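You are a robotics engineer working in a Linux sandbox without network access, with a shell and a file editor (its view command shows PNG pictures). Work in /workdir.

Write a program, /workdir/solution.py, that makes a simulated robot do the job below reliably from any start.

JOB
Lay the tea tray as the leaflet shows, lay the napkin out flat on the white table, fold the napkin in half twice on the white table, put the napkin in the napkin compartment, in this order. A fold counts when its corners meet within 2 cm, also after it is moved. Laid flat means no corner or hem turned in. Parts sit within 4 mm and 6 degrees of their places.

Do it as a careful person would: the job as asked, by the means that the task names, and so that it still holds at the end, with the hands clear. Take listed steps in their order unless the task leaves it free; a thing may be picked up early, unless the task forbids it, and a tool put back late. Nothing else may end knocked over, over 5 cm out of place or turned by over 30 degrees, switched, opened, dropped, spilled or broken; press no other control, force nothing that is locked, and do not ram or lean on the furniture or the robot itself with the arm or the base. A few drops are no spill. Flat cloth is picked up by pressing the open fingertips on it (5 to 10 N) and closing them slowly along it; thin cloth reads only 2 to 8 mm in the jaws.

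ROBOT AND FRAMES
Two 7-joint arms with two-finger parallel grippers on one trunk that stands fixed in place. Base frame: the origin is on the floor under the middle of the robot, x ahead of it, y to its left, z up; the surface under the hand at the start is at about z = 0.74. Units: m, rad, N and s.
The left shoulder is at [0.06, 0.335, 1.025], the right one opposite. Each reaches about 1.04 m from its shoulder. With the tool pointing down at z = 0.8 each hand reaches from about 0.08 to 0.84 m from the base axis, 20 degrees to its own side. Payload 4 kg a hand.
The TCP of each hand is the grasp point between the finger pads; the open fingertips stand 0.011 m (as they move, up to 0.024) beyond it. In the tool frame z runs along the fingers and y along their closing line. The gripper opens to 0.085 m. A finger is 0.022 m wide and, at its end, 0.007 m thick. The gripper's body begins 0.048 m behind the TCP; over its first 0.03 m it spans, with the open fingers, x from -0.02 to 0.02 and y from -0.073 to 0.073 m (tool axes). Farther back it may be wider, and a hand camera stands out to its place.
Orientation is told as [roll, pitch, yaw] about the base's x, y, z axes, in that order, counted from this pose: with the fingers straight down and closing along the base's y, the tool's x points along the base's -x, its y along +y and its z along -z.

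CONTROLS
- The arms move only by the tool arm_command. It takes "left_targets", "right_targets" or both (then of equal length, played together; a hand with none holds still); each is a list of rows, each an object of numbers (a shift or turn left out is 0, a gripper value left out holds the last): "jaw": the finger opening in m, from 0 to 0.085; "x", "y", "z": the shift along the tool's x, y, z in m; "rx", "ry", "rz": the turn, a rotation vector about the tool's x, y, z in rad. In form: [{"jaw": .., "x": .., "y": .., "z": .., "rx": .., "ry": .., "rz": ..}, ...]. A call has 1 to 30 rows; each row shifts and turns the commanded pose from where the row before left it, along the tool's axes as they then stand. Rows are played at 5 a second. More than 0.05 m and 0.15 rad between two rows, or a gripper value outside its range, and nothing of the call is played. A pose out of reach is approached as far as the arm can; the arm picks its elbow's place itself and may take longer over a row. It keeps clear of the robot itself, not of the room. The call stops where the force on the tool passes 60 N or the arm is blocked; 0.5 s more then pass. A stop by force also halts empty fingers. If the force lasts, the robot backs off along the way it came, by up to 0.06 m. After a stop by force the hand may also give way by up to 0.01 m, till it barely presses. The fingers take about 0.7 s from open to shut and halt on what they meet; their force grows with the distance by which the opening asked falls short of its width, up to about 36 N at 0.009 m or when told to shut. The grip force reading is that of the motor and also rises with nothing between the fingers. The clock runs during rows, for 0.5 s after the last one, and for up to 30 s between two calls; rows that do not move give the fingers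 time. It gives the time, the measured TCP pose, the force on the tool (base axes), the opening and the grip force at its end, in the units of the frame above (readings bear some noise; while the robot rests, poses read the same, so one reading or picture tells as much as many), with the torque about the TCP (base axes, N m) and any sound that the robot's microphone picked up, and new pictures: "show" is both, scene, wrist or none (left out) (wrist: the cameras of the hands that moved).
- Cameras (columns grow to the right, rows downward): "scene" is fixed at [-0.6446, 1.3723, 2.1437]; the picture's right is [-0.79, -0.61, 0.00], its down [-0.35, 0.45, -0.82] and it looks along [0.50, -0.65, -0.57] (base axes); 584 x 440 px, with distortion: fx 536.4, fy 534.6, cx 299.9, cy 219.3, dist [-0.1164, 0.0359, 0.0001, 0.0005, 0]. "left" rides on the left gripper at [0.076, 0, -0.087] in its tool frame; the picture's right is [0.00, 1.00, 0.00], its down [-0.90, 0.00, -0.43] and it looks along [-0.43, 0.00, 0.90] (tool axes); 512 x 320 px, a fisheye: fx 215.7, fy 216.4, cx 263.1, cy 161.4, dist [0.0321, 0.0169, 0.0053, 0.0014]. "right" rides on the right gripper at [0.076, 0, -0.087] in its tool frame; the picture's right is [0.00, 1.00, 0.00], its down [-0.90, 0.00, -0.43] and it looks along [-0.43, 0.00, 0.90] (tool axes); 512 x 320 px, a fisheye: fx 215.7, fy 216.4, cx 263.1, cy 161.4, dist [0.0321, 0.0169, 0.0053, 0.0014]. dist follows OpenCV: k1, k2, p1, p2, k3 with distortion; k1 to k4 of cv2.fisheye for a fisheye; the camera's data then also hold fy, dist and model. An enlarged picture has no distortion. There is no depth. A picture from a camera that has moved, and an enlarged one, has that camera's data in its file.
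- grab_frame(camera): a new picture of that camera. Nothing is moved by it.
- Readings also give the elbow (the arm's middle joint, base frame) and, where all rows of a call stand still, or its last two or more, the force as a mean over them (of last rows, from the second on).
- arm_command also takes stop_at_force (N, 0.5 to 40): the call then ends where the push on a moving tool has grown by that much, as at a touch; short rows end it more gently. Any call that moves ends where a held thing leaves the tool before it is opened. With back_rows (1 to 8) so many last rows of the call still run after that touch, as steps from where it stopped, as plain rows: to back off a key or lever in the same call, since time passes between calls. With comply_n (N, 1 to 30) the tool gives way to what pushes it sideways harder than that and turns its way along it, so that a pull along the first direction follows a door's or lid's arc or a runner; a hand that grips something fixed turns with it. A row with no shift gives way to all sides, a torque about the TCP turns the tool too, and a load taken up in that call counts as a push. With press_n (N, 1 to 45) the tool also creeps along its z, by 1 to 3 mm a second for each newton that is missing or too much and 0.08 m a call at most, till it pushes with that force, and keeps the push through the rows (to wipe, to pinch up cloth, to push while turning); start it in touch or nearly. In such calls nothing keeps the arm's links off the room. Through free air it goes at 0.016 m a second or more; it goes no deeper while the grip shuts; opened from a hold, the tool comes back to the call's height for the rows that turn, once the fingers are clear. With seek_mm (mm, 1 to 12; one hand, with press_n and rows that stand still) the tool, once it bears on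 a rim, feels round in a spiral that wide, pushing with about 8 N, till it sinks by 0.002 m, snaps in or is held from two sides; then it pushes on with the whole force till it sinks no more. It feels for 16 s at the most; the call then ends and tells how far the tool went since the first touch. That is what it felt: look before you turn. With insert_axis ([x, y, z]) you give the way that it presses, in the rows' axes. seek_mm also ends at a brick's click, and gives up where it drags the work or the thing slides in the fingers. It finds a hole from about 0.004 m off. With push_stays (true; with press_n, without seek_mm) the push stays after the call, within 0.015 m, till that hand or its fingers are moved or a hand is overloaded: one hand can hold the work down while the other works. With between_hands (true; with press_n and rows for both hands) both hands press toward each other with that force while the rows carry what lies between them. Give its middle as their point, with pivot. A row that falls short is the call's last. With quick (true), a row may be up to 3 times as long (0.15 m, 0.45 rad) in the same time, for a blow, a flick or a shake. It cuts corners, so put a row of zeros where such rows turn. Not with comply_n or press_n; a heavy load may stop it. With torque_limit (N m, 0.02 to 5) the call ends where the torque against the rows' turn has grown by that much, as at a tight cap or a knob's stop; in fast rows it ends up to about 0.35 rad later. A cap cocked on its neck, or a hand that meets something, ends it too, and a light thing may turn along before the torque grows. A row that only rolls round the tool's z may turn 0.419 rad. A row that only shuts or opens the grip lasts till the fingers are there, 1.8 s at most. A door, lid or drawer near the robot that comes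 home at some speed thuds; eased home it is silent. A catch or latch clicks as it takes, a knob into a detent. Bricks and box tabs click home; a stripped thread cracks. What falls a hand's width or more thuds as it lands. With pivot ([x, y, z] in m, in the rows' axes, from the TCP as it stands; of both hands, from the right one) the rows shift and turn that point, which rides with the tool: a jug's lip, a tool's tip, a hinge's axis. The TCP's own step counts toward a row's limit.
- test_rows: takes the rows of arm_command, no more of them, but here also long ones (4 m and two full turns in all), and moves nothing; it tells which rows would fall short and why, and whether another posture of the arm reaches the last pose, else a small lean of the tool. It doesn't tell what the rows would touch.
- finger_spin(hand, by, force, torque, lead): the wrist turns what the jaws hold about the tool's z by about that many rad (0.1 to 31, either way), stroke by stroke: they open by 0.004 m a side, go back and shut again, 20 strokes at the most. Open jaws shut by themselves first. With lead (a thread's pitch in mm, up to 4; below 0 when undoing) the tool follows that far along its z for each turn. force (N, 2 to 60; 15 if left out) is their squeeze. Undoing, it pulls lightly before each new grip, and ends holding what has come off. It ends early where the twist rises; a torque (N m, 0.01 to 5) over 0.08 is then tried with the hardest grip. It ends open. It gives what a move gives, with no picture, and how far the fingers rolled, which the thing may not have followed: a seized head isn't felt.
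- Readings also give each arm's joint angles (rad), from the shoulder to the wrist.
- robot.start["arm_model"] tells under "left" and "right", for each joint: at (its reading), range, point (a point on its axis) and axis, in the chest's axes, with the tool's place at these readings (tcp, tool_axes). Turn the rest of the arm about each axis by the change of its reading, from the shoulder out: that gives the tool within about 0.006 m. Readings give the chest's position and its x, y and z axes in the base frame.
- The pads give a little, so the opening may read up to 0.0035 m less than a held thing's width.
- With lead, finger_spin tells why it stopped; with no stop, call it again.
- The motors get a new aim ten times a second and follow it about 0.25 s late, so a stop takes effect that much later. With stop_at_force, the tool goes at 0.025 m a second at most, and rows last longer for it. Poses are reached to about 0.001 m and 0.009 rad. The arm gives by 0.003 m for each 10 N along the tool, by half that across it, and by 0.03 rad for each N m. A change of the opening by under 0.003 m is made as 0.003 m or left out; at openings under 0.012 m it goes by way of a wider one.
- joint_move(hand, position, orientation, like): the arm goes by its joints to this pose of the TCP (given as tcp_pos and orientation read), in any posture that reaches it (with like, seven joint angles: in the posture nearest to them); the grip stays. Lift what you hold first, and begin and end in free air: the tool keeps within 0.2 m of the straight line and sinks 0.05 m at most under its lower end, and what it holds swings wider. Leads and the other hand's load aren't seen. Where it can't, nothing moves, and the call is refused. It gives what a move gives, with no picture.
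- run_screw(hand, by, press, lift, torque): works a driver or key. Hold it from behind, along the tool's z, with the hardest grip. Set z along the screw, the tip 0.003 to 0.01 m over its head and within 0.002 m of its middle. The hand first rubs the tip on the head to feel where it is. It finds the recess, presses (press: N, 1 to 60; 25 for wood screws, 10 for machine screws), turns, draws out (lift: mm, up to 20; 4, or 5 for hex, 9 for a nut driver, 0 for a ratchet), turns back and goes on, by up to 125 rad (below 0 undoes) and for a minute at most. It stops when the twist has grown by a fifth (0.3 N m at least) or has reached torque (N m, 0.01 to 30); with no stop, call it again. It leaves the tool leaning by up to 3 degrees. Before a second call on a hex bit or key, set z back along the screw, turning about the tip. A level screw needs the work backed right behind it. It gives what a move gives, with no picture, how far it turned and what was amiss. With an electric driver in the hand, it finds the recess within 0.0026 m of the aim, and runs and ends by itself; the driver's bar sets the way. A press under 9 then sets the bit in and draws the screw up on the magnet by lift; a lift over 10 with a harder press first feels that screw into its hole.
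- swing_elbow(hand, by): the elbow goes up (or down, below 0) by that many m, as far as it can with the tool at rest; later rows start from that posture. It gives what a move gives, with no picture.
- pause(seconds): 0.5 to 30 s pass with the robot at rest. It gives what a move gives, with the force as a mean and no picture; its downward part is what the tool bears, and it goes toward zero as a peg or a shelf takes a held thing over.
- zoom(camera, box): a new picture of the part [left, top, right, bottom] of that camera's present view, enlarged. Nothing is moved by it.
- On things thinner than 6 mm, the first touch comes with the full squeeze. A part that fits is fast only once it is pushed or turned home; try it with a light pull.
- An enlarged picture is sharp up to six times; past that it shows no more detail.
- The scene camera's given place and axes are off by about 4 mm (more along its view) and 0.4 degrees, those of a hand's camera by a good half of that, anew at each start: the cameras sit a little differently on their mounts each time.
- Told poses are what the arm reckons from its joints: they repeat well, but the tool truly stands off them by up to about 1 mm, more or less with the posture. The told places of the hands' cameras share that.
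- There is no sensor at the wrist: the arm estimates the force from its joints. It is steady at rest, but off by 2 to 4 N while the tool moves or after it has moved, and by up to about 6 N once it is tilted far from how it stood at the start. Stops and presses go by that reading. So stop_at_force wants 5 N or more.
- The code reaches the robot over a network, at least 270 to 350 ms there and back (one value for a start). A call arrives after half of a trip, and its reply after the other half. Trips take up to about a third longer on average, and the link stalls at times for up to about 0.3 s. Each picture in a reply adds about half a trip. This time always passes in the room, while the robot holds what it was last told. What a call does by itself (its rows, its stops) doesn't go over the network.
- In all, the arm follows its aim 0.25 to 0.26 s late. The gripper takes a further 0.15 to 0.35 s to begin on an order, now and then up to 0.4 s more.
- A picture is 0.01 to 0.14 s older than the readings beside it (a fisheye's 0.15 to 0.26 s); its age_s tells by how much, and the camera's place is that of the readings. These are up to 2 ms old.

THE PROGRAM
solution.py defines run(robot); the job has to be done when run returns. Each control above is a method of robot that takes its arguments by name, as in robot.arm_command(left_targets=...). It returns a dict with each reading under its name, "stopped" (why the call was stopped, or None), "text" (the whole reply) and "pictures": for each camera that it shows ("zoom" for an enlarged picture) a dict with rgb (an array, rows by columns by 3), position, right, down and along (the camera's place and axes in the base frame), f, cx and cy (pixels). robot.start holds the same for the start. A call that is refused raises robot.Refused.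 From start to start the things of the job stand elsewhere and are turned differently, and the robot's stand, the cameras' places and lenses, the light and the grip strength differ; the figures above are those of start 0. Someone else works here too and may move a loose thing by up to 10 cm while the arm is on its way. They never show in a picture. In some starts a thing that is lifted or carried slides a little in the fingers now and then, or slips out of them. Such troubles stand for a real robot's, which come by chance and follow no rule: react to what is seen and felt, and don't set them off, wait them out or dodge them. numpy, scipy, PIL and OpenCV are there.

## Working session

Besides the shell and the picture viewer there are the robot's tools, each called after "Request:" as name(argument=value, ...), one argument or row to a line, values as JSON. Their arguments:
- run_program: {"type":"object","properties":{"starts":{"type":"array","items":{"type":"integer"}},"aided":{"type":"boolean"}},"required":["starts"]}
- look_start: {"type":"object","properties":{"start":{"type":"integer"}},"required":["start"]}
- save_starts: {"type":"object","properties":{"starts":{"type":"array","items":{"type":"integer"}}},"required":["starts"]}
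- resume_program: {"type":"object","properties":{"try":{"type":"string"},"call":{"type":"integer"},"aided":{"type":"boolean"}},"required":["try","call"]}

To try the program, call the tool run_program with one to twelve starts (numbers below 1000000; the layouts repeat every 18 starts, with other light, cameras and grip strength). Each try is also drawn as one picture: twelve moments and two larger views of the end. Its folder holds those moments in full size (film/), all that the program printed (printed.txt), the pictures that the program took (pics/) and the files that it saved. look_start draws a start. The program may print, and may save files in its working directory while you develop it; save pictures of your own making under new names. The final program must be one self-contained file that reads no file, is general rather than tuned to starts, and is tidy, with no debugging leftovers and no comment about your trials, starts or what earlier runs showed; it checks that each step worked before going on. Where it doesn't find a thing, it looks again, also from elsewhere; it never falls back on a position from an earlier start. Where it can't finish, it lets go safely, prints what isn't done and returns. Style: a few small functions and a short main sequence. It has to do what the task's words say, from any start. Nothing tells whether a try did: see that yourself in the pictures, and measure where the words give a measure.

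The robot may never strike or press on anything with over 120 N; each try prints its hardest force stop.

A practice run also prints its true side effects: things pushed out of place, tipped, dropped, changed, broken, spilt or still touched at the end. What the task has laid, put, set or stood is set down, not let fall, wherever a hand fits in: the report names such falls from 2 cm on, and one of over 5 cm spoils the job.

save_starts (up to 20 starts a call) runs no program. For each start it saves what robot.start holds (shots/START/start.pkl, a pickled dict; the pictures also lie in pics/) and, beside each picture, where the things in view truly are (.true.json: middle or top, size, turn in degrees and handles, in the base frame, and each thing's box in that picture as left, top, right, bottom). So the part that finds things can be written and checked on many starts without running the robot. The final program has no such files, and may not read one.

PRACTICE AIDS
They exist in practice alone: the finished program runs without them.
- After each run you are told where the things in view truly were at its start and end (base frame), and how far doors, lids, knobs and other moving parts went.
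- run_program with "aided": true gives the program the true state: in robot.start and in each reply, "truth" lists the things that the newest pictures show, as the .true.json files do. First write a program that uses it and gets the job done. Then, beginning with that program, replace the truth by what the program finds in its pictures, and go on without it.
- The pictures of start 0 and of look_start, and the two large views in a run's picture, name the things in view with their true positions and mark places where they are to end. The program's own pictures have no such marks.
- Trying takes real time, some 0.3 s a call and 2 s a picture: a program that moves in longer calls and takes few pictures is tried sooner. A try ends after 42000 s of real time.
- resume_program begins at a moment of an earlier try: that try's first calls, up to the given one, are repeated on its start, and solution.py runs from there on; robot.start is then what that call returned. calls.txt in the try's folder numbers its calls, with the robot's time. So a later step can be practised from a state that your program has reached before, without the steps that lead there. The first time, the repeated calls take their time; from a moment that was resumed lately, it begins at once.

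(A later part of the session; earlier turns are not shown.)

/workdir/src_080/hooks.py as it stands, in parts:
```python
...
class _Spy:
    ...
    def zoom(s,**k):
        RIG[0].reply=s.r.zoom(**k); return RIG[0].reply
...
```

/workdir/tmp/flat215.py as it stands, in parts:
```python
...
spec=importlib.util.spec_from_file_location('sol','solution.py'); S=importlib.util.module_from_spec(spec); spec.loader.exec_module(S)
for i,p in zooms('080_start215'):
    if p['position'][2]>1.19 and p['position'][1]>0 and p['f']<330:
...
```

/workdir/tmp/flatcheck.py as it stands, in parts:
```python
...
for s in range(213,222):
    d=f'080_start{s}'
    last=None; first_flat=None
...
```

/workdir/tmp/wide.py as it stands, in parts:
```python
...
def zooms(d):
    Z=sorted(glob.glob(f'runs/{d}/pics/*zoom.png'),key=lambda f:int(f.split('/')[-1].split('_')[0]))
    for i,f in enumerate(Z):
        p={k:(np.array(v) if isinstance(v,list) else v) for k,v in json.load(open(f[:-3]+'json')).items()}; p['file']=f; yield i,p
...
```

View /workdir/tmp/c215.png

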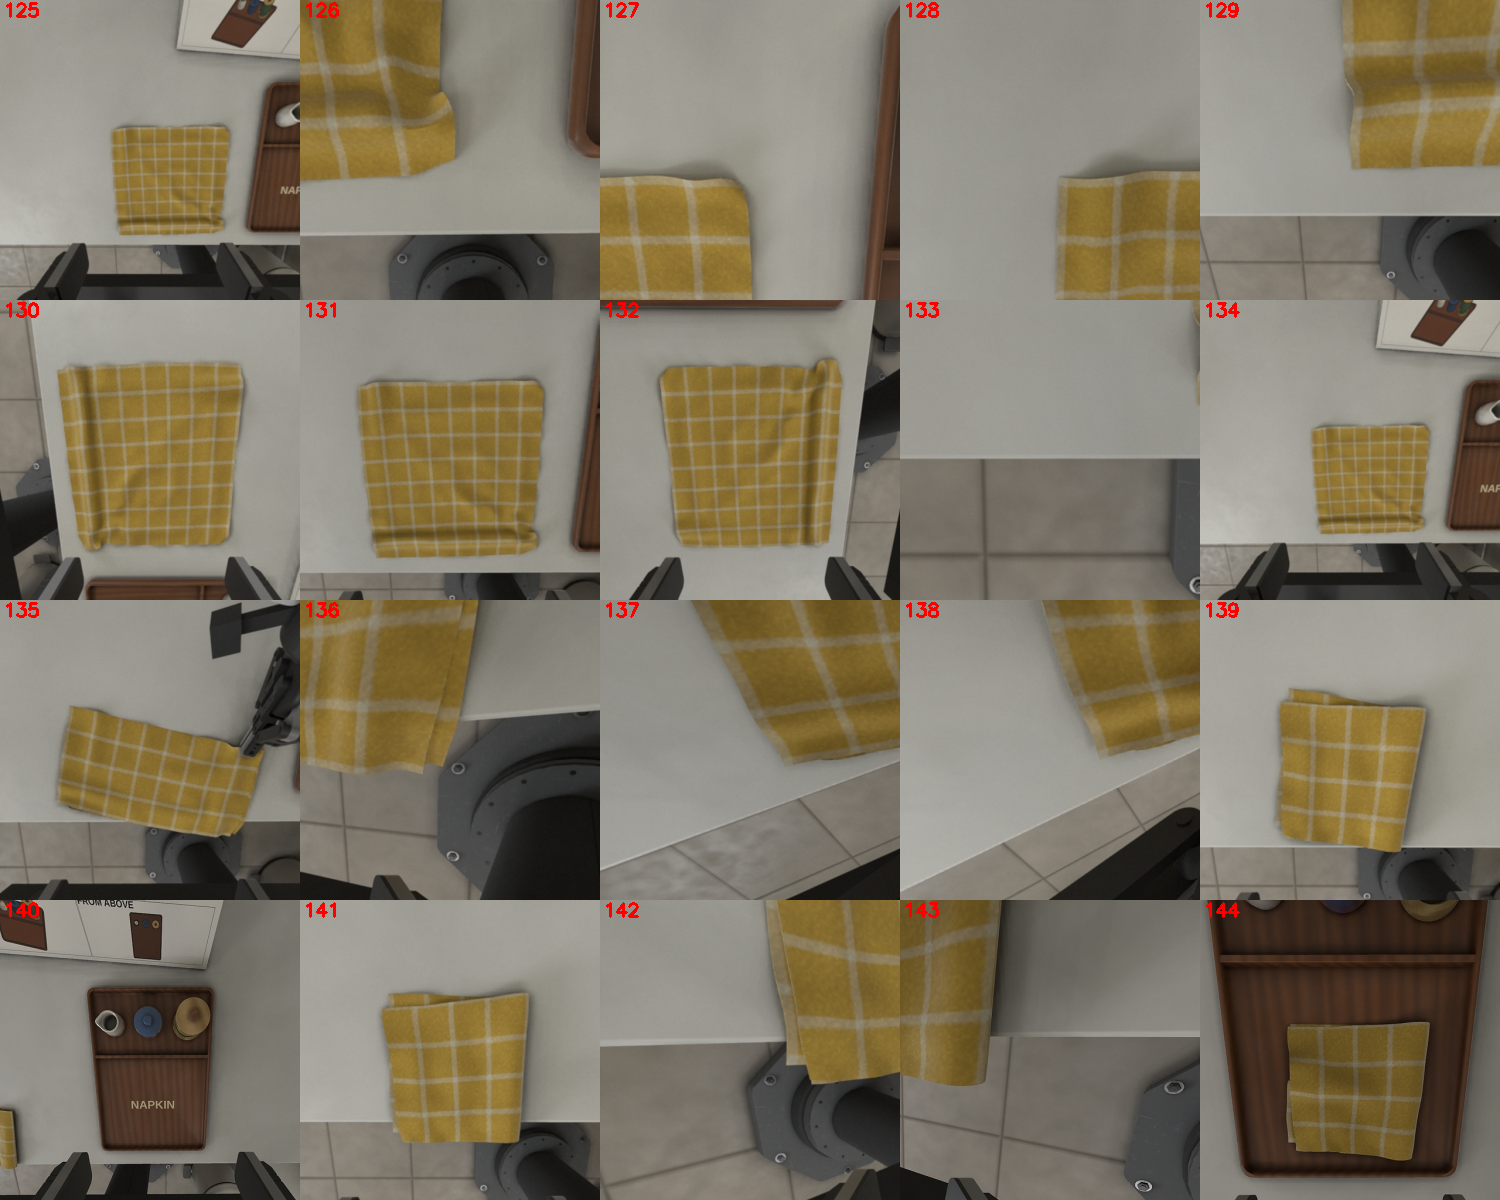

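```bash
cd /workdir; cmp solution.py tmp/final_080.py && echo same
python3 - <<'EOF'
import glob,cv2,numpy as np
def Z(d): return sorted(glob.glob(f'runs/{d}/pics/*zoom.png'),key=lambda f:int(f.split('/')[-1].split('_')[0]))
def tile(f,S,lab):
    im=cv2.imread(f); s=S/max(im.shape[:2]); im=cv2.resize(im,None,fx=s,fy=s,interpolation=cv2.INTER_AREA if s<1 else cv2.INTER_CUBIC)
    im=cv2.copyMakeBorder(im[:S,:S],0,S-min(S,im.shape[0]),0,S-min(S,im.shape[1]),0); cv2.putText(im,lab,(3,20),0,0.7,(0,0,255),2); return im
z=Z('080_start215')
T=[tile(z[i],375,str(i)) for i in (75,76,77,78,80,126,127,132)]
cv2.imwrite('tmp/c215b.png',np.vstack([np.hstack(T[:4]),np.hstack(T[4:])]))
T=[]
for s in range(213,222):
    z=Z(f'080_start{s}')
    T+= [tile(z[-5],250,str(s)), tile(z[-4],250,str(s))]
cv2.imwrite('tmp/end9.png',np.vstack([np.hstack(T[i:i+6]) for i in range(0,18,6)]))
EOF
```

```text
same
```

View /workdir/tmp/c215b.png

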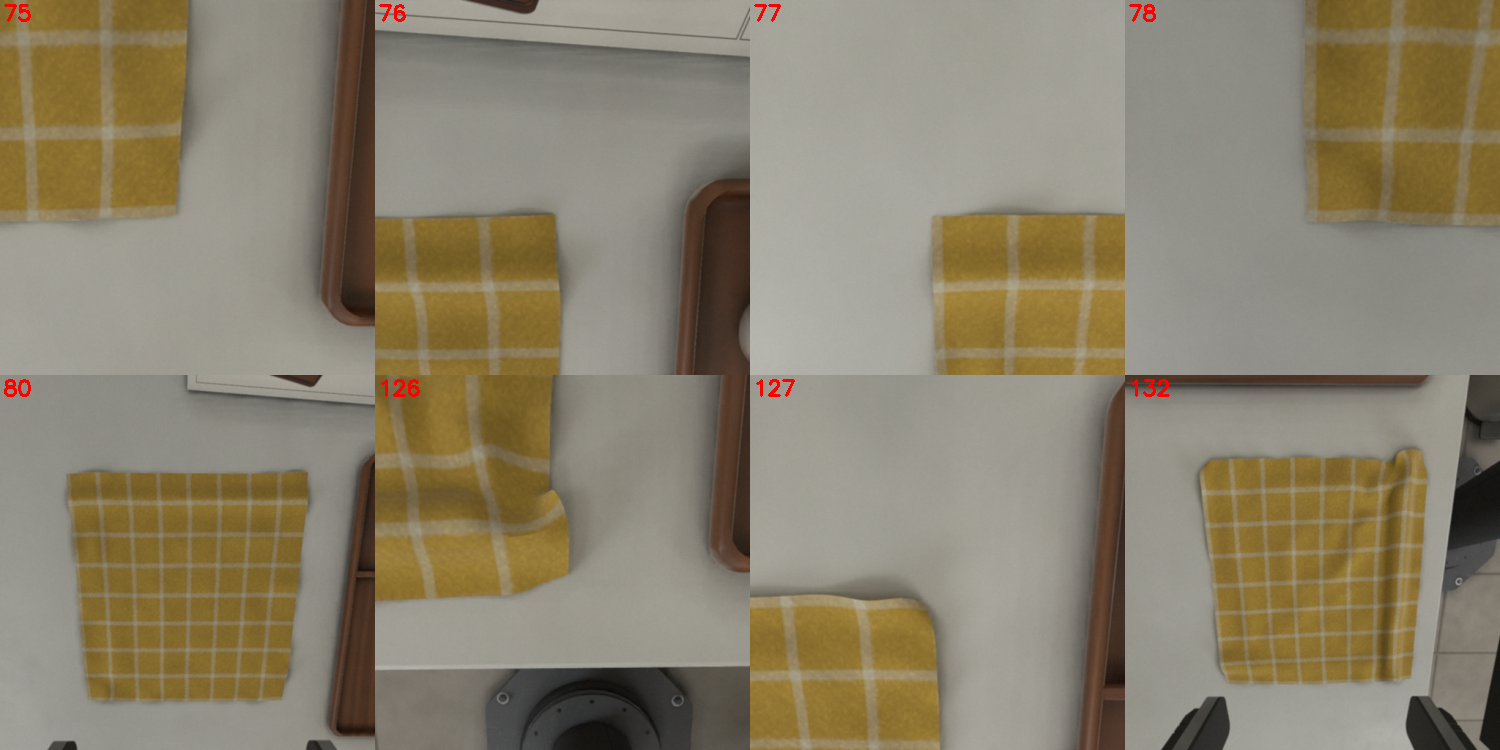

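View /workdir/tmp/end9.png

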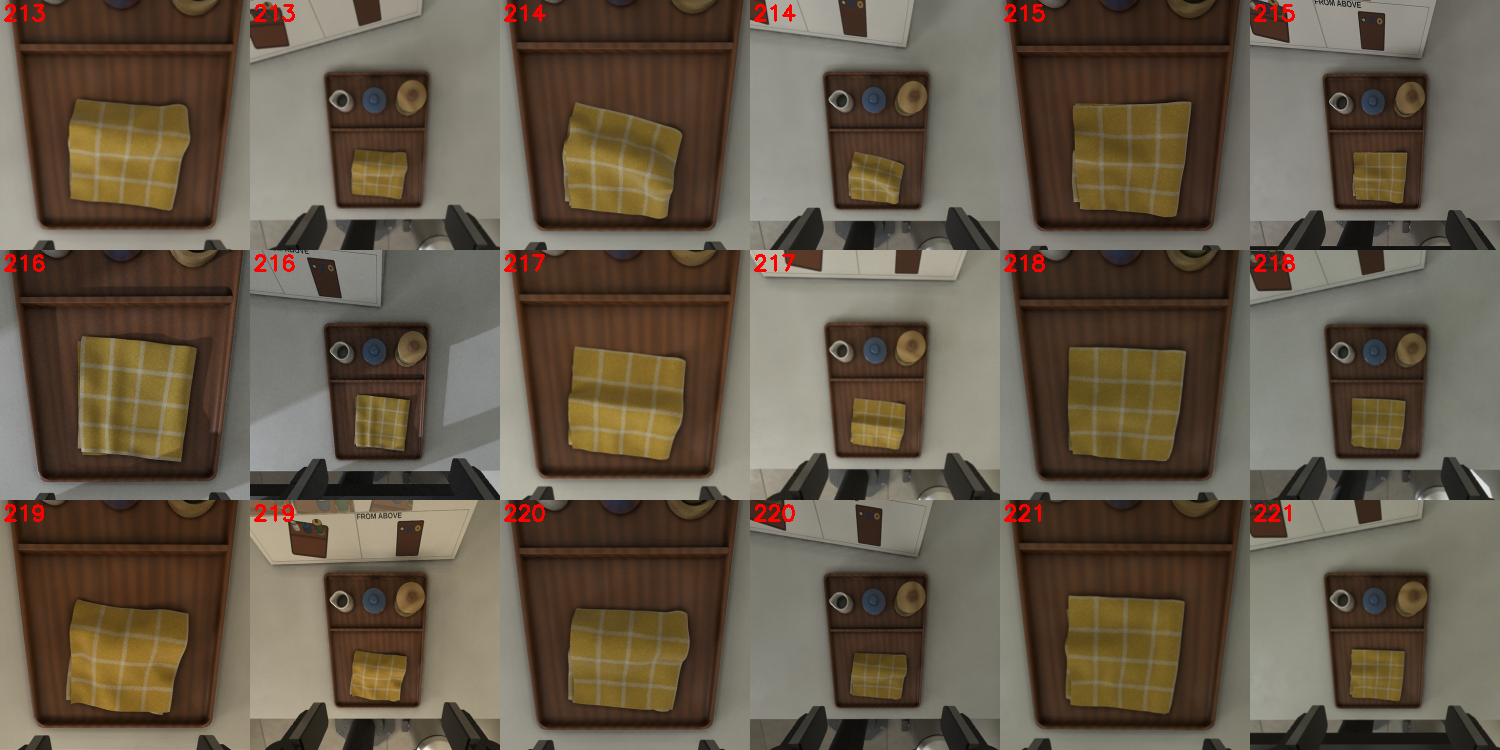

